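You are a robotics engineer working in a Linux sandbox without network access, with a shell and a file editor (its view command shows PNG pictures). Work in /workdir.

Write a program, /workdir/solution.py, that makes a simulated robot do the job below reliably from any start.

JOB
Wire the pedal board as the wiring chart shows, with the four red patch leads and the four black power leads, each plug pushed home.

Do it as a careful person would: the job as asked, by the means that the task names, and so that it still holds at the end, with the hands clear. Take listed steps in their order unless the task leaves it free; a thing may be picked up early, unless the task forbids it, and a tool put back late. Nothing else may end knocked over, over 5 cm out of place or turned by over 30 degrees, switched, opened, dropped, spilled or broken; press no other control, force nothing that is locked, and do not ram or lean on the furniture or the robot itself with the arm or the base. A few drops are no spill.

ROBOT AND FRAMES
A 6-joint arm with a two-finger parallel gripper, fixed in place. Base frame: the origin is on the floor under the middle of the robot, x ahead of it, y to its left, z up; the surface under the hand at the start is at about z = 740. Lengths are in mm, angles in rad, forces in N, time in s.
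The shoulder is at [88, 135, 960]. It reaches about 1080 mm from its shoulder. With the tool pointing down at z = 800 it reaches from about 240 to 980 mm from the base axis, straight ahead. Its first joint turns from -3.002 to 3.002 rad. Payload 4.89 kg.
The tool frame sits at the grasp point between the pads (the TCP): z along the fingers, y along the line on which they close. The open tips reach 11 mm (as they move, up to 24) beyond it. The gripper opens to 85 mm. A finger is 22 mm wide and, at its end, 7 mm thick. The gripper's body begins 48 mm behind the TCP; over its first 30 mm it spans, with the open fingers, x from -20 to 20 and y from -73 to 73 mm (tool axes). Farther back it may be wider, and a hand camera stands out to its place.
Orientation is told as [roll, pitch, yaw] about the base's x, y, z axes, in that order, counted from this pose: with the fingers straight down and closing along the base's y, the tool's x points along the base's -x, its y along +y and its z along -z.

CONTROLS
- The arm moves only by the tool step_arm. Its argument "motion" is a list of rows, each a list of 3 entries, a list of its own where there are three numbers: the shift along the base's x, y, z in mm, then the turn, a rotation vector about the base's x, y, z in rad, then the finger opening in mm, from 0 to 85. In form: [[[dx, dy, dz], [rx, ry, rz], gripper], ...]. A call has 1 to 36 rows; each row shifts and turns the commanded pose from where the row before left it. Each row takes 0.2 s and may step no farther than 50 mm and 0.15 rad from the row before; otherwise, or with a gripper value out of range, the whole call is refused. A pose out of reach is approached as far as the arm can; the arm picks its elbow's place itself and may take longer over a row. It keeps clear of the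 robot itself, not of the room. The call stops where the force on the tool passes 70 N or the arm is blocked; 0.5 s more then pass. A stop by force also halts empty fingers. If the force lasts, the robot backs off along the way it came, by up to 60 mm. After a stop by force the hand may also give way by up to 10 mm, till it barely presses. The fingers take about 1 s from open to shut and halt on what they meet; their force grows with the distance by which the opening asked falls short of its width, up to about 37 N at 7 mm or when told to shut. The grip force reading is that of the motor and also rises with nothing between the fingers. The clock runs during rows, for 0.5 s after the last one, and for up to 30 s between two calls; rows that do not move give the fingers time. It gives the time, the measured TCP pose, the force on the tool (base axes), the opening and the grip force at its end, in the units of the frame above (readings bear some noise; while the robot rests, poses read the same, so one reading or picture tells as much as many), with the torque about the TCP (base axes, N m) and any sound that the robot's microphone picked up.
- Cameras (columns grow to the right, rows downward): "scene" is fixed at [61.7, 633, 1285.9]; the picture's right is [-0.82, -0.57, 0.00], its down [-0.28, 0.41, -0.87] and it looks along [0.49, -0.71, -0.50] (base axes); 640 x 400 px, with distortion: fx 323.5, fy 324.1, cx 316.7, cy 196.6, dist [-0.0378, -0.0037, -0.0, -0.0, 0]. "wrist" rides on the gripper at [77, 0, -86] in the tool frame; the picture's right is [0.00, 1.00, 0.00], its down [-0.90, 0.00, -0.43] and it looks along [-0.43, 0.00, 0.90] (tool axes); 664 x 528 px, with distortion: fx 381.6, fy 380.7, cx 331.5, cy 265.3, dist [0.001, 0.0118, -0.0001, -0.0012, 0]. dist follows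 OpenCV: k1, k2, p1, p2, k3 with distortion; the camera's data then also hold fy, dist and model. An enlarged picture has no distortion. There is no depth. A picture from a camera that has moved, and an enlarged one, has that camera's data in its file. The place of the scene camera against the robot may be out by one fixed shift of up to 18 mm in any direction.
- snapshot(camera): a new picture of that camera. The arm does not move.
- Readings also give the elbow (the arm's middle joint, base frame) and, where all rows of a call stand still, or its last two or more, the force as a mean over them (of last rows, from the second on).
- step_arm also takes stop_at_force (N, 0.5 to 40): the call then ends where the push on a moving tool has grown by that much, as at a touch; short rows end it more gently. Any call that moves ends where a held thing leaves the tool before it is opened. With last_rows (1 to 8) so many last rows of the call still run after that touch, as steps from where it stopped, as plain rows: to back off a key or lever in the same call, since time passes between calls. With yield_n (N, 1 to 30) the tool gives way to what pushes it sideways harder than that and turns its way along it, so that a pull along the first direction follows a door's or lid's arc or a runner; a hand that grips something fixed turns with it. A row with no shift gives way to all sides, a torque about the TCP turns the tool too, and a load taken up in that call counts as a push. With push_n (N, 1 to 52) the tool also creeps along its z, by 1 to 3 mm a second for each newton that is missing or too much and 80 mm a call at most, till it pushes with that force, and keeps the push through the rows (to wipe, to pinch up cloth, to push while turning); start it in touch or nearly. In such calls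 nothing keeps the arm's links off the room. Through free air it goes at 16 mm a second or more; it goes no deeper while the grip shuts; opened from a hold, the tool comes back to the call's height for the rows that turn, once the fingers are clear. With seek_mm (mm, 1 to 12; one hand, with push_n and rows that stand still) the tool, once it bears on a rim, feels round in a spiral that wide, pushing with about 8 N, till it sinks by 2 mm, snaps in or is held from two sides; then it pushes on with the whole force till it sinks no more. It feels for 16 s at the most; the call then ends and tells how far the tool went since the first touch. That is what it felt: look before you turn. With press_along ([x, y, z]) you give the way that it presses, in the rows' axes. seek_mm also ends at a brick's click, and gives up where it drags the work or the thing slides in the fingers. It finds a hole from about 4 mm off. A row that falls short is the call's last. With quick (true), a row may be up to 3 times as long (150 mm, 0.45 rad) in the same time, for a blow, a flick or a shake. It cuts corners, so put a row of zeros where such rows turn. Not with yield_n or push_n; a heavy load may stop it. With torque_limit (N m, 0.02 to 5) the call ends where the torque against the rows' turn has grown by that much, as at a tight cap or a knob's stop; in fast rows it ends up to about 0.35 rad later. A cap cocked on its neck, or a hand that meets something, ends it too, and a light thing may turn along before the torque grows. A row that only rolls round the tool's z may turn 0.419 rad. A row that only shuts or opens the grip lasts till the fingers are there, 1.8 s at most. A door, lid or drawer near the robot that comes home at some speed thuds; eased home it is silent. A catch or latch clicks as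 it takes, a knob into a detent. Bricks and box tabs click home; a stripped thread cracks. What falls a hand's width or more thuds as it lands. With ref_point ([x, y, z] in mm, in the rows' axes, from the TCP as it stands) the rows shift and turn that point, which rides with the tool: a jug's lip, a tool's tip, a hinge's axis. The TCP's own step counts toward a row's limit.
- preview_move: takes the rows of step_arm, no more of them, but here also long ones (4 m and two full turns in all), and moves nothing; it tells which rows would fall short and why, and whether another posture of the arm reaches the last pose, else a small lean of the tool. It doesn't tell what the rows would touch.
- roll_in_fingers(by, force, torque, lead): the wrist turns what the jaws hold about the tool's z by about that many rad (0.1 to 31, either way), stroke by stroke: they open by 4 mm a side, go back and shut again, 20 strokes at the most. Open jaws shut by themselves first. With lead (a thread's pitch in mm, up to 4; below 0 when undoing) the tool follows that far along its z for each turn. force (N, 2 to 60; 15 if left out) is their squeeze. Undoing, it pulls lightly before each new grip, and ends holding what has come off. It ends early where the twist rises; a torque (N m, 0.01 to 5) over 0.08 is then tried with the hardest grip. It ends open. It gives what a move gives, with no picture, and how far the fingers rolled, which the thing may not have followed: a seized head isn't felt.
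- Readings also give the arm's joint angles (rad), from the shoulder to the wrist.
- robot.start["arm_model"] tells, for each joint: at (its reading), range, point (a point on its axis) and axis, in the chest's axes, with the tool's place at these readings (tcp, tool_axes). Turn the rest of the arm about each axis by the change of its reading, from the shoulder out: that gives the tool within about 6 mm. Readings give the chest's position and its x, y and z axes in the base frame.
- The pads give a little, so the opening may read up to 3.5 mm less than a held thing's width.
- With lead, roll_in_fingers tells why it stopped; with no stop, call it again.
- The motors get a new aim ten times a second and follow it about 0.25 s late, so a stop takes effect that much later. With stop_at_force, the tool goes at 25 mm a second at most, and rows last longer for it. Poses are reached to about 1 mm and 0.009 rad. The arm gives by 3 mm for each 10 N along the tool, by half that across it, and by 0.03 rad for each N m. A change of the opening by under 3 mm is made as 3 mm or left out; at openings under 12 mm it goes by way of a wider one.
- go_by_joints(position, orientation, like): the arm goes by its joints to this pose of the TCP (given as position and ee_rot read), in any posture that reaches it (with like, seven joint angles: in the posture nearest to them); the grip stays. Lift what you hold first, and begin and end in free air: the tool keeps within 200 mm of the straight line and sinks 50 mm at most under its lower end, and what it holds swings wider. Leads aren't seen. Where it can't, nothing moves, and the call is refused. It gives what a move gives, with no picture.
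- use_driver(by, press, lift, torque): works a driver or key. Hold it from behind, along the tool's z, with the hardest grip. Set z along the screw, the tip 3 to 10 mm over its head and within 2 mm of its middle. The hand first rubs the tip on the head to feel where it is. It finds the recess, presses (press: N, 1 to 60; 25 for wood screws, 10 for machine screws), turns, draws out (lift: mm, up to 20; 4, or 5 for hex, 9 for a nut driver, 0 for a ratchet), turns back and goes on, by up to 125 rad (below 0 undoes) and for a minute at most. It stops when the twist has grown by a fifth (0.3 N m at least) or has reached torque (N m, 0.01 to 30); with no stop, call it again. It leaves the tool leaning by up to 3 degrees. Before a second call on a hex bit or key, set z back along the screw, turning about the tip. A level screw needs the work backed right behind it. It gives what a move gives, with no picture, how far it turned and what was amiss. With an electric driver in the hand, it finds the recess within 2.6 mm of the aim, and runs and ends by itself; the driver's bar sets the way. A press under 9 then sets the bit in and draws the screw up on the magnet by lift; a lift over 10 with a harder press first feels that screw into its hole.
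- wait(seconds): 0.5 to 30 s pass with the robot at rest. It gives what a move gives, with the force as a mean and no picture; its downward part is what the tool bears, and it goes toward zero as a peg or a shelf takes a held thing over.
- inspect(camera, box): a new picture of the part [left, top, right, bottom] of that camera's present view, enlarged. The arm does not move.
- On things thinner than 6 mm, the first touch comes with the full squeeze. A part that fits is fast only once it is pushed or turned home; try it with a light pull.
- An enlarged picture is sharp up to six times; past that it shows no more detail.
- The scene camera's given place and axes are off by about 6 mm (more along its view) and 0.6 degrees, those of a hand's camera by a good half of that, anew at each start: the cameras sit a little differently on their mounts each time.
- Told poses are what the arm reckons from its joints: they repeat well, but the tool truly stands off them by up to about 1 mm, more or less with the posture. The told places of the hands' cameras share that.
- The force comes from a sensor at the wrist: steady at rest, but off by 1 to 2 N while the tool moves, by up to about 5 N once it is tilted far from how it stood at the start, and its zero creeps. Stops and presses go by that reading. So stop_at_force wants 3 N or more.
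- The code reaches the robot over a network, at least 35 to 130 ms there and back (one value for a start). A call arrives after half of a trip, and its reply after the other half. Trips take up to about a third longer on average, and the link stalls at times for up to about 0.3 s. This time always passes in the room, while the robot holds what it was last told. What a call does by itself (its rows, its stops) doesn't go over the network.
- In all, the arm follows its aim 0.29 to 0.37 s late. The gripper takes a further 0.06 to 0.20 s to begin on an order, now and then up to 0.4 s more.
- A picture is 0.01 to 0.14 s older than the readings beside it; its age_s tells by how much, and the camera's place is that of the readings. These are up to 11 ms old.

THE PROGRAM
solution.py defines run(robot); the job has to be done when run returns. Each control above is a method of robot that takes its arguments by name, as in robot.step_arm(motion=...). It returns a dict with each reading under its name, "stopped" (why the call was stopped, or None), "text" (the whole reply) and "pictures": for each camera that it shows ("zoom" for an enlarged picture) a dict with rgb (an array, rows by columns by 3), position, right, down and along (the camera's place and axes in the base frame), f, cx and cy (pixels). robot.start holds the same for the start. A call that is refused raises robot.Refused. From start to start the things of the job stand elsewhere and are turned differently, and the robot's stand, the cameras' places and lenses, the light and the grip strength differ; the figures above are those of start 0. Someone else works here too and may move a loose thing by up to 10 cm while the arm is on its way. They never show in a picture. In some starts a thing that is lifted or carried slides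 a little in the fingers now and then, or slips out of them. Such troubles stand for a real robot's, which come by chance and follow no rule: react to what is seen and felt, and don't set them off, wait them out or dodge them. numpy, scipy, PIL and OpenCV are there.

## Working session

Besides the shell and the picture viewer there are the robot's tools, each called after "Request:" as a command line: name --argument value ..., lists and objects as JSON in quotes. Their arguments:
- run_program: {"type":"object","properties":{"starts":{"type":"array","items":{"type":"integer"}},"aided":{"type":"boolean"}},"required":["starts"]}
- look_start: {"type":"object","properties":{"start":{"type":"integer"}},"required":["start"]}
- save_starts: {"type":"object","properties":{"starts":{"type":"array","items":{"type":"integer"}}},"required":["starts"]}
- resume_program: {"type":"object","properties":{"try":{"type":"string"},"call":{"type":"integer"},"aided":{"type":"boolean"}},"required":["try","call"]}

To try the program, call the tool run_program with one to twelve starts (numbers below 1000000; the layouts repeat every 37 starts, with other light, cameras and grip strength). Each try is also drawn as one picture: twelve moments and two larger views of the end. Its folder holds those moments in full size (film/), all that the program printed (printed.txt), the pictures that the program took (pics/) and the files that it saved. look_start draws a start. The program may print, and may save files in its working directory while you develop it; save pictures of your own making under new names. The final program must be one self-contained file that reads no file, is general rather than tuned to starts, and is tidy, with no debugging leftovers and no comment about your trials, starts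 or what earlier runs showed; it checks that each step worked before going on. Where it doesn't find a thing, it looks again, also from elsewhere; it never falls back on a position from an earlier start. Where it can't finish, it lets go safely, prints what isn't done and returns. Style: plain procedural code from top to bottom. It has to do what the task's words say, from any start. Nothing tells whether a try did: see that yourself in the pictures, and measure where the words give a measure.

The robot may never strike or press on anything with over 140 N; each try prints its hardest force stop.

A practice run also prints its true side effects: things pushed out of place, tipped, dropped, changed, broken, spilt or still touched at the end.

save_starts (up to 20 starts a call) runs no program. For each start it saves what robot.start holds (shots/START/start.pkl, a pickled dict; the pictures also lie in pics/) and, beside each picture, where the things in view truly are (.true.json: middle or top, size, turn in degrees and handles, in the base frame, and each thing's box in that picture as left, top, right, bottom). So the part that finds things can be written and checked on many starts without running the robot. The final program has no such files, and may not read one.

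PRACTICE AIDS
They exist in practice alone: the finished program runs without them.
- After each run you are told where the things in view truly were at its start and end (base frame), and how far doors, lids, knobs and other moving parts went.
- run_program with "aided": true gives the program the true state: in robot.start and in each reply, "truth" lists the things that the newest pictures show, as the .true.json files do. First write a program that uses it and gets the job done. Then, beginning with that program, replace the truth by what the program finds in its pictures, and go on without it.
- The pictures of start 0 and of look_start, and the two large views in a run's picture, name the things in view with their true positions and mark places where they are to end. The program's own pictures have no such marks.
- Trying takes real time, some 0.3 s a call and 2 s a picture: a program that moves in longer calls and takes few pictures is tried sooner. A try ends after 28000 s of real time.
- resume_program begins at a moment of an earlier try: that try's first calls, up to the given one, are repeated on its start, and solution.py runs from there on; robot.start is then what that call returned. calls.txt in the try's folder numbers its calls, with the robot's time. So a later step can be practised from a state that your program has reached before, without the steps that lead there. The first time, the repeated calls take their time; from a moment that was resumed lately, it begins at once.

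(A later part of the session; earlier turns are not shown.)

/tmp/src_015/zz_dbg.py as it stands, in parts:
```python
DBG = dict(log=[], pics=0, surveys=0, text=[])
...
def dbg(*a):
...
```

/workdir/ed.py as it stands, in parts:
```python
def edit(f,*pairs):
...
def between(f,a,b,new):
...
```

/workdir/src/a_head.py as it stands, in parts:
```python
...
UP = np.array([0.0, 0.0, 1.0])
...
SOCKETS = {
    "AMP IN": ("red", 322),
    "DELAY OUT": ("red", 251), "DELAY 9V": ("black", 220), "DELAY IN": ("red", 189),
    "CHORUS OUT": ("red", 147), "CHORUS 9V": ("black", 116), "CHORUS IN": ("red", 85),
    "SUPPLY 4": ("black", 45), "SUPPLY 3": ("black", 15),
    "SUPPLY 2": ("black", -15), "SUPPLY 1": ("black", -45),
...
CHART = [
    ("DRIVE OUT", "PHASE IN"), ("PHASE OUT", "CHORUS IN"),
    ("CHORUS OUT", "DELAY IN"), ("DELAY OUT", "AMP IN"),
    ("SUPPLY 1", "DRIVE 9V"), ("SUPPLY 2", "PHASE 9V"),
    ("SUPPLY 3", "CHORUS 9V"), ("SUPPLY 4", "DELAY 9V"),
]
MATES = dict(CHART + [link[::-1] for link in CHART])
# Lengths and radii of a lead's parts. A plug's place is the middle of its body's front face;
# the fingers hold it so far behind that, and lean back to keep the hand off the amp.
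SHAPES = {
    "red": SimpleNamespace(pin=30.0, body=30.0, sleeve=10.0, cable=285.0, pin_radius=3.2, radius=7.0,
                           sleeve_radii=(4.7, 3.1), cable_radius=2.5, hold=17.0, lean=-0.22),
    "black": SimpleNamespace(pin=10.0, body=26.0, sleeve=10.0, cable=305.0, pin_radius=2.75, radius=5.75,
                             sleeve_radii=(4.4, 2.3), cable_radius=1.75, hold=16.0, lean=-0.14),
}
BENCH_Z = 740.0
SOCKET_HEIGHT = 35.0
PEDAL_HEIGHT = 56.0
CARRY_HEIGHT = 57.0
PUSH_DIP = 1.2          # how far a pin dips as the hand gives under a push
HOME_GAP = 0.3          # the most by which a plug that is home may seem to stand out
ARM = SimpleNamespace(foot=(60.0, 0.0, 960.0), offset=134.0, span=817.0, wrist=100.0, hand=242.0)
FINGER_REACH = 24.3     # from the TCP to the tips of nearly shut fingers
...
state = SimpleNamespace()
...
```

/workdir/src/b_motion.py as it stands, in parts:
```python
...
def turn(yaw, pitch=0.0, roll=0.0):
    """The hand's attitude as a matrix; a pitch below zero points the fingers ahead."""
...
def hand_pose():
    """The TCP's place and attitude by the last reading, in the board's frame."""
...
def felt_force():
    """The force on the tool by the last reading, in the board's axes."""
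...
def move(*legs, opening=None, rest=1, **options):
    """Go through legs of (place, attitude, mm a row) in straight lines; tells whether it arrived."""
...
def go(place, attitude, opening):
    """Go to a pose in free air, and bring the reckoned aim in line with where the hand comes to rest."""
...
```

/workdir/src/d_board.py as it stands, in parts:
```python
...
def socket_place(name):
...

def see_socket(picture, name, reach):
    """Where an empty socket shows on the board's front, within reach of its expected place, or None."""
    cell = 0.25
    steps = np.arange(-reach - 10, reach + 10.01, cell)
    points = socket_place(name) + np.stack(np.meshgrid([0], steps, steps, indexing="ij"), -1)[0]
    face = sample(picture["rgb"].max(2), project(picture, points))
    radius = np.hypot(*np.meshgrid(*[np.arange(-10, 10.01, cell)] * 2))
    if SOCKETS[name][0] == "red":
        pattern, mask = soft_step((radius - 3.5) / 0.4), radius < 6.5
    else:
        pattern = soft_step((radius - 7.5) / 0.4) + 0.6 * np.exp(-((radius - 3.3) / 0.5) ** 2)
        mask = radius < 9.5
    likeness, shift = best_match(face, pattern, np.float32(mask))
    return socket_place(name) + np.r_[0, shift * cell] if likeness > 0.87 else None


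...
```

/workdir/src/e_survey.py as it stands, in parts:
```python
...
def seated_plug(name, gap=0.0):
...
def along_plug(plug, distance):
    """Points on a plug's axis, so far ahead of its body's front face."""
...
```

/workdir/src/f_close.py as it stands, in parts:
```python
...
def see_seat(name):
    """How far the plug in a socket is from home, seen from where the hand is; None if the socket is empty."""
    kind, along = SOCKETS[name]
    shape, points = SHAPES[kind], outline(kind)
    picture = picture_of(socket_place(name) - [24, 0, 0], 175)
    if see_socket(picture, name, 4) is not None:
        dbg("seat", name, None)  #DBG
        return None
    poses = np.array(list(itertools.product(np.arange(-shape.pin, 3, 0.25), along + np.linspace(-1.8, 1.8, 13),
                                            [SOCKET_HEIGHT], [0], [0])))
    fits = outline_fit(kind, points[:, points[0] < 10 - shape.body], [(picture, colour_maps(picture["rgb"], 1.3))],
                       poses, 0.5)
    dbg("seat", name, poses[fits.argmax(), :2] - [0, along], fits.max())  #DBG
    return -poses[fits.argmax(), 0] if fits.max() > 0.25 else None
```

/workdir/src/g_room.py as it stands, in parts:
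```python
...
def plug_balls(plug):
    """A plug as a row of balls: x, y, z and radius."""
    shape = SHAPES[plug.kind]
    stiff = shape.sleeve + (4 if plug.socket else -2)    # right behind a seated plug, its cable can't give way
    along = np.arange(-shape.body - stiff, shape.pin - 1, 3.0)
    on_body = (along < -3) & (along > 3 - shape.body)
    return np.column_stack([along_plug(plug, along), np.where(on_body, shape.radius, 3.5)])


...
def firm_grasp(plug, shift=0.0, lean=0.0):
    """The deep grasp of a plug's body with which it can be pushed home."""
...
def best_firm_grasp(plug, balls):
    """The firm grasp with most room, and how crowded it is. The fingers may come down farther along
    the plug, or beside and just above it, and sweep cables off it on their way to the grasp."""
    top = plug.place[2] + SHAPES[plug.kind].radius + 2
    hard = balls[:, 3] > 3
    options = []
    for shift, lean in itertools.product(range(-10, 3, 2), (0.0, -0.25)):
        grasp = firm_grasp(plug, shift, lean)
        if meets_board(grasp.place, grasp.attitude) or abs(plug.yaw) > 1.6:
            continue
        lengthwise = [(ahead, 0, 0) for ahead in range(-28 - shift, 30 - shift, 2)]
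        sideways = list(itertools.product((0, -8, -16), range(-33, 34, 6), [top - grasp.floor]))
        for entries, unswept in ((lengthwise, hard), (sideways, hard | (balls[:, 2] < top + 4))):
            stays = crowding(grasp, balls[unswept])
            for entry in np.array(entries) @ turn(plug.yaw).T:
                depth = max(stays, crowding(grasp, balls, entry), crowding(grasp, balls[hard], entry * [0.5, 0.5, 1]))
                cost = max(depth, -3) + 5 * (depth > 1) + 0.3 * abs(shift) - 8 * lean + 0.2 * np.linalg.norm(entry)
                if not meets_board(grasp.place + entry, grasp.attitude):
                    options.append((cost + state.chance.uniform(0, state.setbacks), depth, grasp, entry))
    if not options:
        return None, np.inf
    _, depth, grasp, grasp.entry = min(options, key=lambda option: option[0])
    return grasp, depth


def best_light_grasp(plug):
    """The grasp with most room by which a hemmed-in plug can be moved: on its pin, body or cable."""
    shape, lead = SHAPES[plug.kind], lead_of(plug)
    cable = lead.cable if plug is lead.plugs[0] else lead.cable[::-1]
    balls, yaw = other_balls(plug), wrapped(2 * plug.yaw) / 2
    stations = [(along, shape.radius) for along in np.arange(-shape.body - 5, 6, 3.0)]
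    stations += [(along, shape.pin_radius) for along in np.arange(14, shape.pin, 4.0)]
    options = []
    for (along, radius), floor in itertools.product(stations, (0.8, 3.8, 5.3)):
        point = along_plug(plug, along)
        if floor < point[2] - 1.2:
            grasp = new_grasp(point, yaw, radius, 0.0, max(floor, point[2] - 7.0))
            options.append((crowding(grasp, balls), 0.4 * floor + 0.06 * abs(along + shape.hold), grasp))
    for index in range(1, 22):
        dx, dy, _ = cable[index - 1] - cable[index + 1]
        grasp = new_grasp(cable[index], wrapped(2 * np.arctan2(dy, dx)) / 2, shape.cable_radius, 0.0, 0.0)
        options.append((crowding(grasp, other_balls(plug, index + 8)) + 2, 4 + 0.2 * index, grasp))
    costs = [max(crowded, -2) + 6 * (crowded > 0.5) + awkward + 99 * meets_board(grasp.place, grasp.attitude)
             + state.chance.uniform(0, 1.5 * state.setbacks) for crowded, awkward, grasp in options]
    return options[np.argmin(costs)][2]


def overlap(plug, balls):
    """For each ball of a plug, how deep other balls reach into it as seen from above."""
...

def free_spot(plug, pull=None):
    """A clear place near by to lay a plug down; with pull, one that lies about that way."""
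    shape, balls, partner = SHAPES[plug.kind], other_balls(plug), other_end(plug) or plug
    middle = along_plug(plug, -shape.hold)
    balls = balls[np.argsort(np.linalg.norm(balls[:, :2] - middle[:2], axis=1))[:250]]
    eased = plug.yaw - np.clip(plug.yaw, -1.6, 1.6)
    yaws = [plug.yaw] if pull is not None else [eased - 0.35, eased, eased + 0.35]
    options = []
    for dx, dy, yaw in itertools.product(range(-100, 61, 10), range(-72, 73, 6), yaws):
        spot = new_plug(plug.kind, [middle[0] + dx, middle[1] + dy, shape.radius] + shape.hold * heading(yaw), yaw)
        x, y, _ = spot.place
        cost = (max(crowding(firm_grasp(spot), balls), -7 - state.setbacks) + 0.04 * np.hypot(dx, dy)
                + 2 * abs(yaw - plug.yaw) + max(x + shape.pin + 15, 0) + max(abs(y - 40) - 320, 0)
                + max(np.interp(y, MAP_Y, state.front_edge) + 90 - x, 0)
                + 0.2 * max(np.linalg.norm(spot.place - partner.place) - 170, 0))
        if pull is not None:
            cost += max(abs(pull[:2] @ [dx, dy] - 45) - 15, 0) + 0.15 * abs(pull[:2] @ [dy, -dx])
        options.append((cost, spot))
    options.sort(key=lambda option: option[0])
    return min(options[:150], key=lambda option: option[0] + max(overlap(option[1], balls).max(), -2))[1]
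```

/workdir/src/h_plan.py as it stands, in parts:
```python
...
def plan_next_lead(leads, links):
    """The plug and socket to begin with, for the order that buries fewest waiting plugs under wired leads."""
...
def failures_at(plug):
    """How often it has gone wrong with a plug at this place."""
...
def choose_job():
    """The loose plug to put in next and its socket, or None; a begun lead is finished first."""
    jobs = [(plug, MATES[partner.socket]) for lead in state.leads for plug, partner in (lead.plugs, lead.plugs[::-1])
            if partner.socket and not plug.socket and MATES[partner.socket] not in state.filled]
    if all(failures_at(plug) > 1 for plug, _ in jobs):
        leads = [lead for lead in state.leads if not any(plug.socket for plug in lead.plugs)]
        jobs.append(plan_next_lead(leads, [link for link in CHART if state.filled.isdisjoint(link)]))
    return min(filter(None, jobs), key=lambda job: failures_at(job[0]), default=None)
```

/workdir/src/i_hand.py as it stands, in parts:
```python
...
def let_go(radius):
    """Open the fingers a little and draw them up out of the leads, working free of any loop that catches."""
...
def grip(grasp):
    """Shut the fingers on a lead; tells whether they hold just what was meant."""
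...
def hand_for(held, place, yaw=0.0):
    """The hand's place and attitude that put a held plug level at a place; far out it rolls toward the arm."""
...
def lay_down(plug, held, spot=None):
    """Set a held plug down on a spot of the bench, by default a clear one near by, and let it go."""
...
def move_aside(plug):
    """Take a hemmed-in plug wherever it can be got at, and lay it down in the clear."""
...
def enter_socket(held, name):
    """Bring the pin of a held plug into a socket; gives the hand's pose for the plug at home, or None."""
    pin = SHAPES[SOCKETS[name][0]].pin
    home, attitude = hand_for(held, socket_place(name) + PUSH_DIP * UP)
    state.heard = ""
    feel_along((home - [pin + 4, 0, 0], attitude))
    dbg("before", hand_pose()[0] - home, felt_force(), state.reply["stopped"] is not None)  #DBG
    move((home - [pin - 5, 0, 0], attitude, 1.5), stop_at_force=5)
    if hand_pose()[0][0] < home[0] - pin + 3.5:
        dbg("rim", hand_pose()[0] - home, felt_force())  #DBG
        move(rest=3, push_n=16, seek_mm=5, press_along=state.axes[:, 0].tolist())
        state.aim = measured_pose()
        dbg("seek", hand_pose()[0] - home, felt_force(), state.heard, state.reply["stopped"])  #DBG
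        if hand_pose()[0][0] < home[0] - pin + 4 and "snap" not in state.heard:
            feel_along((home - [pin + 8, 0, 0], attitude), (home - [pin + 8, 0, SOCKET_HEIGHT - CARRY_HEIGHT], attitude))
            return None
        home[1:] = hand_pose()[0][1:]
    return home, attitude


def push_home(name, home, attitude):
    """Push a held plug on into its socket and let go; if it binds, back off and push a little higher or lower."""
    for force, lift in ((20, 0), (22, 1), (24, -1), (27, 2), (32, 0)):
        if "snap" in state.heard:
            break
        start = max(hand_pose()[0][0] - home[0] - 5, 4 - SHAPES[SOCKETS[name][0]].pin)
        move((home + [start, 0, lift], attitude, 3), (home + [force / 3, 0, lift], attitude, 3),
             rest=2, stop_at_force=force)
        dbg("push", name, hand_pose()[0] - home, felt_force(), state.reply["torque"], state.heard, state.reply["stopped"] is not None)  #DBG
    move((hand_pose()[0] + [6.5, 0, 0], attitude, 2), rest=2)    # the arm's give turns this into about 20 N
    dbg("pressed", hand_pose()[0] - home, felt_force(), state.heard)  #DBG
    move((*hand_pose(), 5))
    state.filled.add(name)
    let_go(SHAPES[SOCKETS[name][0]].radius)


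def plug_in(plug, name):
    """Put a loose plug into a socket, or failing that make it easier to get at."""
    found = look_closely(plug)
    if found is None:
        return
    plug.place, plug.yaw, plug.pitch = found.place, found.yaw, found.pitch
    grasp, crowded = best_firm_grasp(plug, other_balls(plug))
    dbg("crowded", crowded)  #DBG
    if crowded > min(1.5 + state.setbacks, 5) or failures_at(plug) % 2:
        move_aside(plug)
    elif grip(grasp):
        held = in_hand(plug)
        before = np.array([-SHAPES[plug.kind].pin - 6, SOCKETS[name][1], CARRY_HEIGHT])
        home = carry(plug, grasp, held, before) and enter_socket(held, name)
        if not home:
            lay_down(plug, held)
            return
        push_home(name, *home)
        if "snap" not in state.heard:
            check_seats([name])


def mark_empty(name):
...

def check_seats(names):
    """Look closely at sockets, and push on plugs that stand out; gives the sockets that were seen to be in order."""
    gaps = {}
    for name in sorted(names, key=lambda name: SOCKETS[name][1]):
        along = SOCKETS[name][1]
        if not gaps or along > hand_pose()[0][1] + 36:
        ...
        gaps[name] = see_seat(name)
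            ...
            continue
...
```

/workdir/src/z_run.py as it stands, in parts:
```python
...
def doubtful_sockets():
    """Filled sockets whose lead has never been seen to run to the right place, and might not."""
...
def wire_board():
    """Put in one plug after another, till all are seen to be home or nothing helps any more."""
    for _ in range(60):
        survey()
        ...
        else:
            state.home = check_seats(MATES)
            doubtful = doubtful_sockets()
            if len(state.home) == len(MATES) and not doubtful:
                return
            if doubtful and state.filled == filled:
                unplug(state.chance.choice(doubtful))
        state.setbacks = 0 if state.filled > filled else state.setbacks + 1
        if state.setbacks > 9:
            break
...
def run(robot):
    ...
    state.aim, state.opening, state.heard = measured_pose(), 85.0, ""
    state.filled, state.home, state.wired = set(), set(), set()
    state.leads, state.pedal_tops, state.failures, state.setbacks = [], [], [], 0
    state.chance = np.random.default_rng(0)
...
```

View /tmp/m.png

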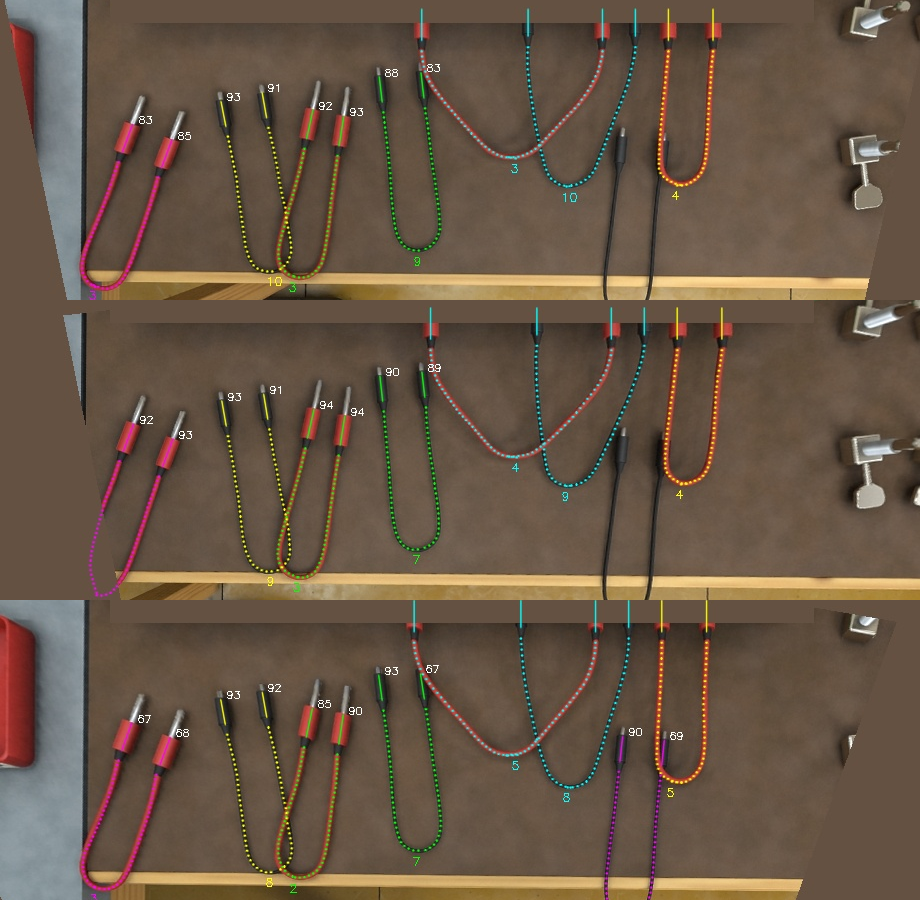

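```bash
cd /workdir && python - <<'E'
from ed import *
edit('a_head.py',('PUSH_DIP = 1.2          # how far a pin dips as the hand gives under a push\nHOME_GAP = 0.3          # the most by which a plug that is home may seem to stand out\n',''),
('''# the fingers hold it so far behind that, and lean back to keep the hand off the amp.''','''# the fingers hold it so far behind that and lean back to keep the hand off the amp; pushed, it dips a little.'''),
('lean=-0.22)','lean=-0.22, dip=1.0)'),('lean=-0.14)','lean=-0.14, dip=1.8)'),
('SOCKET_HEIGHT = 35.0\n','SOCKET_HEIGHT = 35.0\nHOME_DEPTH = 1.1        # how far beyond a socket\'s rim the body of a plug that is home ends\n'))
edit('g_room.py',('''    top = plug.place[2] + SHAPES[plug.kind].radius + 2
    hard = balls[:, 3] > 3
''','''    shape = SHAPES[plug.kind]
    top = along_plug(plug, [0, -shape.body])[:, 2].max() + shape.radius + 3
    hard = (balls[:, 3] > 3) & (balls[:, 2] > 24)
'''),('''    the plug, or beside and just above it, and sweep cables off it''','''    the plug, or beside and just above it, and sweep leads off it'''),
('''    stations += [(along, shape.pin_radius) for along in np.arange(14, shape.pin, 4.0)]
''','''    stations += [(along, shape.pin_radius) for along in np.arange(14, shape.pin, 4.0)] + [(-shape.body - 13.5, 4.1)]
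'''),('for index in range(1, 22):','for index in range(3, 22):'),
('''def free_spot(''','''def loose_neighbour(plug):
    """The loose plug that lies closest against a plug, if any."""
    others = [other for lead in state.leads for other in lead.plugs if other is not plug and not other.socket]
    nearness = [overlap(plug, plug_balls(other)).max() for other in others]
    return others[np.argmax(nearness)] if max(nearness, default=-np.inf) > -10 else None


def free_spot('''))
edit('h_plan.py',('if all(failures_at(plug) > 1 for plug, _ in jobs):','if state.setbacks > 7 or all(failures_at(plug) > 3 for plug, _ in jobs):'),
('''        jobs.append(plan_next_lead(leads, [link for link in CHART if state.filled.isdisjoint(link)]))''','''        jobs.insert(0, plan_next_lead(leads, [link for link in CHART if state.filled.isdisjoint(link)]))'''))
edit('f_close.py',('return -poses[fits.argmax(), 0] if','return HOME_DEPTH - poses[fits.argmax(), 0] if'),('np.arange(-shape.pin, 3, 0.25)','np.arange(-shape.pin, 4, 0.25)'))
edit('i_hand.py',('''    pin = SHAPES[SOCKETS[name][0]].pin
    home, attitude = hand_for(held, socket_place(name) + PUSH_DIP * UP)''','''    pin, dip = shape_for(name).pin, shape_for(name).dip
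    home, attitude = hand_for(held, socket_place(name) + dip * UP)'''),
('''    if crowded > min(1.5 + state.setbacks, 5) or failures_at(plug) % 2:
        move_aside(plug)
''','''    state.tried_firmly = crowded < min(1.5 + state.setbacks, 5) and not (state.tried_firmly and failures_at(plug))
    if not state.tried_firmly:
        neighbour = loose_neighbour(plug) if failures_at(plug) % 3 == 1 else None
        move_aside(neighbour or plug)
'''),('''        if not home:
            lay_down(plug, held)
            return
        push_home(name, *home)
        if "snap" not in state.heard:
            check_seats([name])
''','''        if home:
            push_home(name, *home)
        else:
            lay_down(plug, held)
'''))
between('i_hand.py','def push_home(','def plug_in(','''def push_home(name, home, attitude):
    """Push a held plug on till it snaps in, and let go; if it binds, back off and push at a slightly other angle."""
    shape = shape_for(name)
    for force, lift, pitch in ((20, 0, 0), (22, 0.3, 0), (24, 0.6, 0.02), (27, -0.6, -0.015), (32, 0.8, 0)):
        if "snap" in state.heard:
            break
        start, facing = max(hand_pose()[0][0] - home[0] - 5, 4 - shape.pin), turn(0, pitch) @ attitude
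        move((home + [start, 0, lift], facing, 3), (home + [force / 3, 0, lift], facing, 4),
             rest=2, stop_at_force=force)
        dbg("push", name, hand_pose()[0] - home, felt_force(), state.reply["torque"], state.heard, state.reply["stopped"] is not None)  #DBG
        home[1:] = hand_pose()[0][1:]
    move((hand_pose()[0] + [6, 0, 0], attitude, 2), rest=2)    # the arm's give turns this into about 20 N
    dbg("pressed", hand_pose()[0] - home, felt_force(), state.heard)  #DBG
    move((*hand_pose(), 5))
    state.filled.add(name)
    state.unsure = "snap" not in state.heard
    state.heard = ""
    let_go(shape.radius)


''')
between('i_hand.py','def check_seats(',None,'''def check_seats():
    """Look closely at the sockets, and push on any plug that stands out; tells whether all were seen to be home."""
    gaps, station = {}, -np.inf
    for name in sorted(MATES, key=lambda name: SOCKETS[name][1]):
        if SOCKETS[name][1] > station + 36:
            station = np.clip(SOCKETS[name][1] + 32, -165, 300)
            go([-55, station, 140], turn(0, -0.15), 14)
        gap = see_seat(name)
        if gap is None:
            mark_empty(name)
        else:
            gaps[name] = gap
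            state.filled.add(name)
    state.unsure, state.heard = False, ""
    proud = {}
    for name, gap in gaps.items():
        near = sorted(gaps, key=lambda other: abs(SOCKETS[other][1] - SOCKETS[name][1]))[1:5]
        usual = np.median([gaps[other] for other in near] + [0.0])
        if gap - usual > min(0.8 + 0.4 * state.pushed_again.count(name), 1.6):
            proud[name] = gap - usual
    for name, gap in proud.items():
        dbg("NOTE", "GAP %s %.1f" % (name, gap))  #DBG
        if grip(firm_grasp(seated_plug(name, gap))):
            place, attitude = hand_pose()
            state.heard = "snap" if gap < 1.5 else ""    # so near home it is past the snap already
            push_home(name, place + [gap - HOME_DEPTH, 0, 0.4], attitude)
            state.pushed_again.append(name)
    return len(gaps) == len(MATES) and not proud


''')
edit('d_board.py',('def see_socket(','''def shape_for(name):
    return SHAPES[SOCKETS[name][0]]


def see_socket('''))
edit('z_run.py',('''        if job:
''','''        if job and not state.unsure and "pop" not in state.heard:
'''),('''            state.home = check_seats(MATES)
            doubtful = doubtful_sockets()
            if len(state.home) == len(MATES) and not doubtful:
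                return
            if doubtful and state.filled == filled:''','''            all_home = check_seats()
            doubtful = doubtful_sockets()
            if all_home and not doubtful:
                return
            if doubtful and not job and state.filled == filled:'''),('state.setbacks > 9','state.setbacks > 14'),('range(60)','range(80)'),
('''    state.filled, state.home, state.wired = set(), set(), set()
''','''    state.filled, state.wired, state.pushed_again = set(), set(), []
    state.unsure = state.tried_firmly = False
'''))
E
./build.sh
```

```text
1264 solution.py
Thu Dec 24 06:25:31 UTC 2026
```

Request:
run_program --starts '[6,11,13,14,15,16,17,18,19]'

```text
start 6: the program ran to its end; ended at 800 s after 414 calls; force stops 0; side effects: none; picture: runs/023_start6/film.png
truly, at the start (base frame, mm): red patch lead middle [503.0, -703.0, 745.0]; red patch plug middle [580.0, -774.0, 747.0], turned -121.0 degrees; red patch plug middle [600.0, -738.0, 747.0], turned -121.0 degrees; black power lead middle [468.0, -660.0, 742.0]; black power plug middle [566.0, -676.0, 746.0], turned -94.0 degrees; black power plug middle [564.0, -638.0, 746.0], turned -88.0 degrees; black power lead middle [510.0, -593.0, 742.0]; black power plug middle [609.0, -591.0, 746.0], turned -76.0 degrees; black power plug middle [600.0, -550.0, 746.0], turned -76.0 degrees; red patch lead middle [490.0, -465.0, 743.0]; red patch plug middle [588.0, -498.0, 747.0], turned -97.0 degrees; red patch plug middle [593.0, -456.0, 747.0], turned -97.0 degrees; black power lead middle [508.0, -380.0, 742.0]; black power plug middle [606.0, -398.0, 746.0], turned -88.0 degrees; black power plug middle [604.0, -356.0, 746.0], turned -88.0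 degrees; red patch lead middle [500.0, -302.0, 743.0]
truly, at the end (base frame, mm): red patch lead middle [562.0, -655.0, 764.0]; red patch plug middle [662.0, -680.0, 775.0], turned -92.0 degrees; red patch plug middle [663.0, -638.0, 775.0], turned -92.0 degrees; black power lead middle [567.0, -568.0, 760.0]; black power plug middle [656.0, -606.0, 775.0], turned -92.0 degrees; black power plug middle [659.0, -506.0, 775.0], turned -91.0 degrees; black power lead middle [574.0, -606.0, 759.0]; black power plug middle [653.0, -710.0, 775.0], turned -92.0 degrees; black power plug middle [658.0, -535.0, 775.0], turned -92.0 degrees; red patch lead middle [578.0, -488.0, 762.0]; red patch plug middle [665.0, -575.0, 775.0], turned -92.0 degrees; red patch plug middle [670.0, -406.0, 775.0], turned -91.0 degrees; black power lead middle [568.0, -423.0, 759.0]; black power plug middle [660.0, -475.0, 775.0], turned -92.0 degrees; black power plug middle [663.0, -374.0, 775.0], turned -91.0 degrees; red patch lead middle [572.0, -320.0, 764.0]
All eight leads are wired as the chart shows, each plug home.

start 11: the program ran to its end; ended at 849 s after 451 calls; force stops 0; side effects: none; picture: runs/023_start11/film.png
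truly, at the start (base frame, mm): red patch lead middle [519.0, -727.0, 743.0]; red patch plug middle [613.0, -769.0, 747.0], turned -103.0 degrees; red patch plug middle [622.0, -728.0, 747.0], turned -103.0 degrees; black power lead middle [545.0, -667.0, 742.0]; black power plug middle [644.0, -675.0, 746.0], turned -82.0 degrees; black power plug middle [638.0, -633.0, 746.0], turned -82.0 degrees; black power lead middle [571.0, -540.0, 742.0]; black power plug middle [664.0, -574.0, 746.0], turned -98.0 degrees; black power plug middle [670.0, -532.0, 746.0], turned -98.0 degrees; red patch lead middle [573.0, -475.0, 743.0]; red patch plug middle [674.0, -497.0, 747.0], turned -91.0 degrees; red patch plug middle [674.0, -455.0, 747.0], turned -91.0 degrees; black power lead middle [575.0, -418.0, 742.0]; black power plug middle [674.0, -419.0, 746.0], turned -79.0 degrees; black power plug middle [666.0, -378.0, 746.0], turned -79.0 degrees; red patch lead middle [511.0, -314.0, 743.0]
truly, at the end (base frame, mm): red patch lead middle [640.0, -661.0, 765.0]; red patch plug middle [742.0, -680.0, 775.0], turned -89.0 degrees; red patch plug middle [741.0, -638.0, 775.0], turned -89.0 degrees; black power lead middle [641.0, -574.0, 760.0]; black power plug middle [732.0, -607.0, 775.0], turned -88.0 degrees; black power plug middle [729.0, -507.0, 775.0], turned -88.0 degrees; black power lead middle [649.0, -618.0, 762.0]; black power plug middle [734.0, -711.0, 775.0], turned -89.0 degrees; black power plug middle [730.0, -536.0, 775.0], turned -89.0 degrees; red patch lead middle [647.0, -493.0, 762.0]; red patch plug middle [739.0, -576.0, 775.0], turned -89.0 degrees; red patch plug middle [735.0, -406.0, 775.0], turned -88.0 degrees; black power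 lead middle [634.0, -430.0, 759.0]; black power plug middle [728.0, -476.0, 775.0], turned -89.0 degrees; black power plug middle [726.0, -375.0, 775.0], turned -88.0 degrees; red patch lead middle [632.0, -326.0, 764.0]
All eight leads are wired as the chart shows, each plug home.

start 13: the program ran to its end; ended at 773 s after 412 calls; force stops 0; side effects: none; picture: runs/023_start13/film.png
truly, at the start (base frame, mm): red patch lead middle [507.0, -829.0, 743.0]; red patch plug middle [606.0, -795.0, 747.0], turned -59.0 degrees; red patch plug middle [584.0, -759.0, 747.0], turned -59.0 degrees; black power lead middle [449.0, -659.0, 742.0]; black power plug middle [545.0, -683.0, 746.0], turned -92.0 degrees; black power plug middle [547.0, -641.0, 746.0], turned -92.0 degrees; black power lead middle [563.0, -625.0, 742.0]; black power plug middle [637.0, -695.0, 746.0], turned -100.0 degrees; black power plug middle [644.0, -654.0, 746.0], turned -100.0 degrees; red patch lead middle [512.0, -542.0, 743.0]; red patch plug middle [616.0, -544.0, 747.0], turned -79.0 degrees; red patch plug middle [608.0, -503.0, 747.0], turned -79.0 degrees; black power lead middle [515.0, -439.0, 742.0]; black power plug middle [612.0, -460.0, 746.0], turned -90.0 degrees; black power plug middle [612.0, -418.0, 746.0], turned -90.0 degrees; red patch lead middle [498.0, -360.0, 743.0]
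truly, at the end (base frame, mm): red patch lead middle [590.0, -702.0, 764.0]; red patch plug middle [691.0, -722.0, 775.0], turned -89.0 degrees; red patch plug middle [691.0, -680.0, 775.0], turned -89.0 degrees; black power lead middle [596.0, -666.0, 761.0]; black power plug middle [684.0, -753.0, 775.0], turned -89.0 degrees; black power plug middle [680.0, -578.0, 775.0], turned -88.0 degrees; black power lead middle [592.0, -580.0, 762.0]; black power plug middle [682.0, -649.0, 775.0], turned -89.0 degrees; black power plug middle [679.0, -548.0, 775.0], turned -89.0 degrees; red patch lead middle [597.0, -536.0, 762.0]; red patch plug middle [689.0, -618.0, 775.0], turned -89.0 degrees; red patch plug middle [685.0, -448.0, 775.0], turned -88.0 degrees; black power lead middle [584.0, -469.0, 757.0]; black power plug middle [679.0, -518.0, 775.0], turned -89.0 degrees; black power plug middle [676.0, -417.0, 775.0], turned -89.0 degrees; red patch lead middle [582.0, -368.0, 764.0]
All eight leads are wired as the chart shows, each plug home.

start 14: the program ran to its end; ended at 841 s after 422 calls; force stops 0; side effects: none; picture: runs/023_start14/film.png
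truly, at the start (base frame, mm): red patch lead middle [546.0, -743.0, 743.0]; red patch plug middle [648.0, -727.0, 747.0], turned -69.0 degrees; red patch plug middle [634.0, -687.0, 747.0], turned -70.0 degrees; black power lead middle [502.0, -530.0, 742.0]; black power plug middle [585.0, -583.0, 746.0], turned -110.0 degrees; black power plug middle [600.0, -543.0, 746.0], turned -110.0 degrees; black power lead middle [581.0, -522.0, 743.0]; black power plug middle [670.0, -558.0, 746.0], turned -104.0 degrees; black power plug middle [679.0, -517.0, 746.0], turned -104.0 degrees; red patch lead middle [530.0, -446.0, 743.0]; red patch plug middle [634.0, -443.0, 747.0], turned -77.0 degrees; red patch plug middle [624.0, -402.0, 747.0], turned -77.0 degrees; black power lead middle [565.0, -339.0, 742.0]; black power plug middle [662.0, -360.0, 746.0], turned -90.0 degrees; black power plug middle [662.0, -318.0, 746.0], turned -90.0 degrees; red patch lead middle [554.0, -288.0, 744.0]
truly, at the end (base frame, mm): red patch lead middle [636.0, -625.0, 764.0]; red patch plug middle [737.0, -646.0, 775.0], turned -89.0 degrees; red patch plug middle [736.0, -604.0, 775.0], turned -89.0 degrees; black power lead middle [644.0, -593.0, 758.0]; black power plug middle [729.0, -677.0, 775.0], turned -90.0 degrees; black power plug middle [727.0, -502.0, 775.0], turned -89.0 degrees; black power lead middle [635.0, -528.0, 757.0]; black power plug middle [728.0, -573.0, 775.0], turned -90.0 degrees; black power plug middle [727.0, -472.0, 775.0], turned -89.0 degrees; red patch lead middle [644.0, -459.0, 763.0]; red patch plug middle [736.0, -542.0, 775.0], turned -90.0 degrees; red patch plug middle [734.0, -372.0, 775.0], turned -89.0 degrees; black power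 lead middle [632.0, -393.0, 759.0]; black power plug middle [726.0, -442.0, 775.0], turned -90.0 degrees; black power plug middle [725.0, -341.0, 775.0], turned -89.0 degrees; red patch lead middle [632.0, -290.0, 764.0]
All eight leads are wired as the chart shows, each plug home.

start 15: the program ran to its end; ended at 779 s after 422 calls; force stops 0; side effects: none; picture: runs/023_start15/film.png
truly, at the start (base frame, mm): red patch lead middle [498.0, -824.0, 743.0]; red patch plug middle [601.0, -822.0, 747.0], turned -77.0 degrees; red patch plug middle [592.0, -781.0, 747.0], turned -77.0 degrees; black power lead middle [486.0, -723.0, 742.0]; black power plug middle [585.0, -719.0, 746.0], turned -75.0 degrees; black power plug middle [574.0, -678.0, 746.0], turned -75.0 degrees; black power lead middle [509.0, -609.0, 742.0]; black power plug middle [605.0, -632.0, 746.0], turned -91.0 degrees; black power plug middle [606.0, -590.0, 746.0], turned -91.0 degrees; red patch lead middle [517.0, -519.0, 743.0]; red patch plug middle [617.0, -546.0, 747.0], turned -93.0 degrees; red patch plug middle [619.0, -504.0, 747.0], turned -93.0 degrees; black power lead middle [488.0, -426.0, 742.0]; black power plug middle [580.0, -464.0, 746.0], turned -100.0 degrees; black power plug middle [587.0, -422.0, 746.0], turned -100.0 degrees; red patch lead middle [511.0, -349.0, 743.0]
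truly, at the end (base frame, mm): red patch lead middle [571.0, -722.0, 764.0]; red patch plug middle [672.0, -743.0, 775.0], turned -89.0 degrees; red patch plug middle [671.0, -701.0, 775.0], turned -89.0 degrees; black power lead middle [569.0, -621.0, 757.0]; black power plug middle [663.0, -670.0, 775.0], turned -90.0 degrees; black power plug middle [662.0, -569.0, 775.0], turned -89.0 degrees; black power lead middle [577.0, -687.0, 760.0]; black power plug middle [664.0, -773.0, 775.0], turned -90.0 degrees; black power plug middle [662.0, -599.0, 775.0], turned -89.0 degrees; red patch lead middle [579.0, -555.0, 763.0]; red patch plug middle [671.0, -638.0, 775.0], turned -90.0 degrees; red patch plug middle [669.0, -469.0, 775.0], turned -89.0 degrees; black power lead middle [567.0, -491.0, 759.0]; black power plug middle [662.0, -539.0, 775.0], turned -90.0 degrees; black power plug middle [661.0, -438.0, 775.0], turned -89.0 degrees; red patch lead middle [567.0, -387.0, 764.0]
All eight leads are wired as the chart shows, each plug home.

start 16: the program ran to its end; ended at 852 s after 449 calls; force stops 0; side effects: none; picture: runs/023_start16/film.png
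truly, at the start (base frame, mm): red patch lead middle [499.0, -700.0, 744.0]; red patch plug middle [588.0, -754.0, 747.0], turned -110.0 degrees; red patch plug middle [602.0, -716.0, 747.0], turned -110.0 degrees; black power lead middle [511.0, -644.0, 742.0]; black power plug middle [609.0, -658.0, 746.0], turned -86.0 degrees; black power plug middle [606.0, -616.0, 746.0], turned -86.0 degrees; black power lead middle [473.0, -558.0, 742.0]; black power plug middle [571.0, -574.0, 746.0], turned -87.0 degrees; black power plug middle [569.0, -533.0, 746.0], turned -87.0 degrees; red patch lead middle [462.0, -483.0, 743.0]; red patch plug middle [565.0, -488.0, 747.0], turned -81.0 degrees; red patch plug middle [559.0, -447.0, 747.0], turned -81.0 degrees; black power lead middle [487.0, -391.0, 742.0]; black power plug middle [584.0, -408.0, 746.0], turned -88.0 degrees; black power plug middle [583.0, -367.0, 746.0], turned -88.0 degrees; red patch lead middle [464.0, -313.0, 743.0]
truly, at the end (base frame, mm): red patch lead middle [574.0, -660.0, 759.0]; red patch plug middle [673.0, -686.0, 775.0], turned -92.0 degrees; red patch plug middle [675.0, -644.0, 775.0], turned -92.0 degrees; black power lead middle [593.0, -600.0, 766.0]; black power plug middle [667.0, -613.0, 775.0], turned -92.0 degrees; black power plug middle [671.0, -512.0, 775.0], turned -91.0 degrees; black power lead middle [582.0, -622.0, 762.0]; black power plug middle [664.0, -716.0, 775.0], turned -93.0 degrees; black power plug middle [670.0, -542.0, 775.0], turned -92.0 degrees; red patch lead middle [589.0, -496.0, 763.0]; red patch plug middle [677.0, -582.0, 775.0], turned -92.0 degrees; red patch plug middle [682.0, -412.0, 775.0], turned -91.0 degrees; black power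 lead middle [580.0, -429.0, 759.0]; black power plug middle [672.0, -482.0, 775.0], turned -92.0 degrees; black power plug middle [675.0, -381.0, 775.0], turned -91.0 degrees; red patch lead middle [584.0, -327.0, 764.0]
All eight leads are wired as the chart shows, each plug home.

start 17: the program ran to its end; ended at 816 s after 445 calls; force stops 0; side effects: none; picture: runs/023_start17/film.png
truly, at the start (base frame, mm): red patch lead middle [523.0, -731.0, 743.0]; red patch plug middle [626.0, -740.0, 747.0], turned -83.0 degrees; red patch plug middle [621.0, -699.0, 747.0], turned -83.0 degrees; black power lead middle [431.0, -599.0, 742.0]; black power plug middle [519.0, -646.0, 746.0], turned -110.0 degrees; black power plug middle [527.0, -612.0, 746.0], turned -110.0 degrees; black power lead middle [456.0, -535.0, 742.0]; black power plug middle [549.0, -566.0, 746.0], turned -101.0 degrees; black power plug middle [555.0, -525.0, 746.0], turned -96.0 degrees; red patch lead middle [483.0, -458.0, 743.0]; red patch plug middle [583.0, -486.0, 747.0], turned -94.0 degrees; red patch plug middle [586.0, -444.0, 747.0], turned -94.0 degrees; black power lead middle [544.0, -353.0, 742.0]; black power plug middle [639.0, -378.0, 746.0], turned -93.0 degrees; black power plug middle [641.0, -336.0, 746.0], turned -92.0 degrees; red patch lead middle [465.0, -287.0, 743.0]
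truly, at the end (base frame, mm): red patch lead middle [584.0, -668.0, 764.0]; red patch plug middle [685.0, -692.0, 775.0], turned -91.0 degrees; red patch plug middle [686.0, -650.0, 775.0], turned -92.0 degrees; black power lead middle [593.0, -633.0, 758.0]; black power plug middle [675.0, -722.0, 775.0], turned -92.0 degrees; black power plug middle [680.0, -548.0, 775.0], turned -91.0 degrees; black power lead middle [586.0, -565.0, 758.0]; black power plug middle [678.0, -619.0, 775.0], turned -92.0 degrees; black power plug middle [681.0, -518.0, 775.0], turned -91.0 degrees; red patch lead middle [599.0, -501.0, 763.0]; red patch plug middle [687.0, -588.0, 775.0], turned -92.0 degrees; red patch plug middle [692.0, -418.0, 775.0], turned -91.0 degrees; black power lead middle [589.0, -436.0, 759.0]; black power plug middle [682.0, -488.0, 775.0], turned -92.0 degrees; black power plug middle [684.0, -387.0, 775.0], turned -91.0 degrees; red patch lead middle [593.0, -333.0, 764.0]
All eight leads are wired as the chart shows, each plug home.

start 18: the program ran to its end; ended at 817 s after 441 calls; force stops 0; side effects: none; picture: runs/023_start18/film.png
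truly, at the start (base frame, mm): red patch lead middle [429.0, -664.0, 743.0]; red patch plug middle [529.0, -690.0, 747.0], turned -92.0 degrees; red patch plug middle [531.0, -648.0, 747.0], turned -92.0 degrees; black power lead middle [517.0, -532.0, 743.0]; black power plug middle [589.0, -603.0, 746.0], turned -123.0 degrees; black power lead middle [514.0, -485.0, 743.0]; black power plug middle [614.0, -480.0, 746.0], turned -98.0 degrees; red patch lead middle [497.0, -407.0, 743.0]; red patch plug middle [596.0, -440.0, 747.0], turned -97.0 degrees; red patch plug middle [600.0, -398.0, 747.0], turned -97.0 degrees; black power lead middle [478.0, -338.0, 742.0]; black power plug middle [575.0, -356.0, 746.0], turned -89.0 degrees; black power plug middle [574.0, -314.0, 746.0], turned -89.0 degrees; red patch lead middle [477.0, -240.0, 743.0]; red patch plug middle [573.0, -278.0, 747.0], turned -100.0 degrees; red patch plug middle [581.0, -237.0, 747.0], turned -100.0 degrees
truly, at the end (base frame, mm): red patch lead middle [562.0, -626.0, 764.0]; red patch plug middle [662.0, -648.0, 775.0], turned -90.0 degrees; red patch plug middle [663.0, -606.0, 775.0], turned -90.0 degrees; black power lead middle [573.0, -531.0, 763.0]; black power plug middle [654.0, -575.0, 775.0], turned 90.0 degrees; black power plug middle [655.0, -474.0, 775.0], turned 91.0 degrees; black power lead middle [569.0, -590.0, 759.0]; black power plug middle [654.0, -678.0, 775.0], turned -91.0 degrees; black power plug middle [655.0, -504.0, 775.0], turned -90.0 degrees; red patch lead middle [573.0, -457.0, 762.0]; red patch plug middle [663.0, -543.0, 775.0], turned -91.0 degrees; red patch plug middle [663.0, -374.0, 775.0], turned -90.0 degrees; black power lead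 middle [561.0, -394.0, 759.0]; black power plug middle [655.0, -444.0, 775.0], turned -90.0 degrees; black power plug middle [655.0, -343.0, 775.0], turned -90.0 degrees; red patch lead middle [562.0, -291.0, 764.0]
All eight leads are wired as the chart shows, each plug home.

start 19: the program ran to its end; ended at 782 s after 408 calls; force stops 0; side effects: none; picture: runs/023_start19/film.png
truly, at the start (base frame, mm): red patch lead middle [496.0, -730.0, 743.0]; red patch plug middle [600.0, -739.0, 747.0], turned -83.0 degrees; red patch plug middle [595.0, -697.0, 747.0], turned -83.0 degrees; black power lead middle [588.0, -717.0, 748.0]; black power plug middle [681.0, -683.0, 746.0], turned -53.0 degrees; black power plug middle [656.0, -650.0, 746.0], turned -53.0 degrees; black power lead middle [588.0, -583.0, 742.0]; black power plug middle [687.0, -582.0, 746.0], turned -77.0 degrees; black power plug middle [677.0, -541.0, 746.0], turned -77.0 degrees; red patch lead middle [529.0, -466.0, 743.0]; red patch plug middle [629.0, -491.0, 747.0], turned -93.0 degrees; red patch plug middle [631.0, -449.0, 747.0], turned -93.0 degrees; black power lead middle [570.0, -394.0, 742.0]; black power plug middle [666.0, -415.0, 746.0], turned -90.0 degrees; black power plug middle [667.0, -373.0, 746.0], turned -90.0 degrees; red patch lead middle [542.0, -322.0, 743.0]
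truly, at the end (base frame, mm): red patch lead middle [626.0, -687.0, 764.0]; red patch plug middle [726.0, -712.0, 775.0], turned -92.0 degrees; red patch plug middle [728.0, -670.0, 775.0], turned -92.0 degrees; black power lead middle [629.0, -586.0, 761.0]; black power plug middle [721.0, -639.0, 775.0], turned -92.0 degrees; black power plug middle [725.0, -538.0, 775.0], turned -92.0 degrees; black power lead middle [635.0, -652.0, 758.0]; black power plug middle [717.0, -742.0, 775.0], turned -93.0 degrees; black power plug middle [724.0, -568.0, 775.0], turned -92.0 degrees; red patch lead middle [644.0, -519.0, 762.0]; red patch plug middle [730.0, -608.0, 775.0], turned -93.0 degrees; red patch plug middle [737.0, -439.0, 775.0], turned -92.0 degrees; black power lead middle [635.0, -456.0, 759.0]; black power plug middle [726.0, -508.0, 775.0], turned -92.0 degrees; black power plug middle [730.0, -407.0, 775.0], turned -92.0 degrees; red patch lead middle [640.0, -352.0, 764.0]
All eight leads are wired as the chart shows, each plug home.
```

```bash
cd /workdir && ls && ls runs | tail -30 && python summ.py 023 | head -150
```

```text
build.sh
dev.py
dev2.py
e0.npy
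ed.py
exp.sh
lib0.py
mont.py
pics
pushes.py
runs
seats.py
shots
solution.py
src
start0
summ.py
t1.py
t_cal.py
trail.py
015_start2
015_start3
015_start4
015_start5
015_start7
015_start8
015_start9
016_start8
017_start8
018_start1
019_start1
020_start1
021_start1
022_start0
022_start10
022_start11
022_start12
022_start2
022_start5
022_start6
022_start8
023_start11
023_start13
023_start14
023_start15
023_start16
023_start17
023_start18
023_start19
023_start6
023_start6  0:Su3/s 1:Ch9/s 2:Su1/s 3:Dr9/s 4:ChO+ 5:DeI/sw+ 6:PhO+ 7:ChI/sw+ 8:Su2+ 9:Ph9/SIDE+ 10:PhI---+/BOARDMOVED 11:DrO+ 12:Su4/s 13:De9/s 14:DeO+ 15:AmI-+ END16 OK
023_start11  0:Su3/s 1:Ch9/s 2:ChO+ 3:DeI/sw+ 4:Dr9/s 5:Su1/s 6:PhO+ 7:ChI/sw+ 8:Su2/s 9:Ph9/SIDE/s 10:PhI+ 11:DrO-+ 12:Su4+ 13:De9+ 14:DeO+ 15:AmI+/GAP DRIVE OUT 1.5-----/BOARDMOVED END16 OK
023_start13  0:Su3+ 1:Ch9/s 2:PhO+ 3:ChI/sw+ 4:ChO+ 5:DeI+ 6:Su2/s 7:Ph9/s 8:Su1/s 9:Dr9/s 10:PhI---+ 11:DrO----+/BOARDMOVED 12:Su4/s 13:De9/s 14:AmI+ 15:DeO+ END16 OK
023_start14  0:Su2/s 1:Ph9/s 2:PhI+ 3:DrO+ 4:Dr9/sw/s 5:Su1/sw/blk9 6:Su1/s 7:Su3/s 8:Ch9/s 9:PhO/sw+ 10:ChI/sw+ 11:ChO+ 12:DeI/sw+ 13:Su4/s 14:De9/s 15:DeO+ 16:AmI+ END16 OK
023_start15  0:Su2/s 1:Ph9/s 2:PhI-+ 3:DrO/s-7+ 4:Dr9/s/BOARDMOVED 5:Su1/ASIDEc/w2.5 6:Su1/s 7:PhO+ 8:ChI--+ 9:Su3/s 10:Ch9/s 11:ChO+ 12:DeI+ 13:Su4+ 14:De9/s 15:DeO+ 16:AmI+ END16 OK
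023_start16  0:Su2/s 1:Ph9/s 2:PhI+ 3:DrO+ 4:Su3/s 5:Ch9/s 6:ChO+ 7:DeI+ 8:Dr9/sw/s 9:Su1+ 10:PhO-+ 11:ChI/sw-+ 12:Su4+ 13:De9+/BOARDMOVED 14:DeO+ 15:AmI+/GAP PHASE OUT 1.5----- END16 OK
023_start17  0:PhI+ 1:DrO+ 2:Dr9/sw/s 3:Su1/s 4:Su2+ 5:Ph9/sw/s-1+ 6:PhO-+ 7:ChI-+ 8:Su3+ 9:Ch9/s 10:ChO+ 11:DeI/sw+ 12:Su4/s 13:De9+ 14:DeO+ 15:AmI+/GAP PHASE OUT 1.2 END16 OK
023_start18  0:Dr9/s 1:Su1/s 2:ChI/s-8---+ 3:PhO/s-9+ 4:Su3/s 5:Ch9/s 6:ChO+ 7:DeI+ 8:Su4/s 9:De9/s 10:Su2/s 11:Ph9/s 12:PhI+ 13:DrO+ 14:DeO+ 15:AmI+/GAP CHORUS IN 1.2 END16 OK
023_start19  0:Dr9/s 1:Su1+ 2:ChI---+ 3:PhO+ 4:Su3+ 5:Ch9+ 6:Su2+ 7:Ph9/s 8:ChO+ 9:DeI/sw+ 10:PhI/sw+ 11:DrO+ 12:Su4/s 13:De9+ 14:DeO+ 15:AmI+ END16 OK
```

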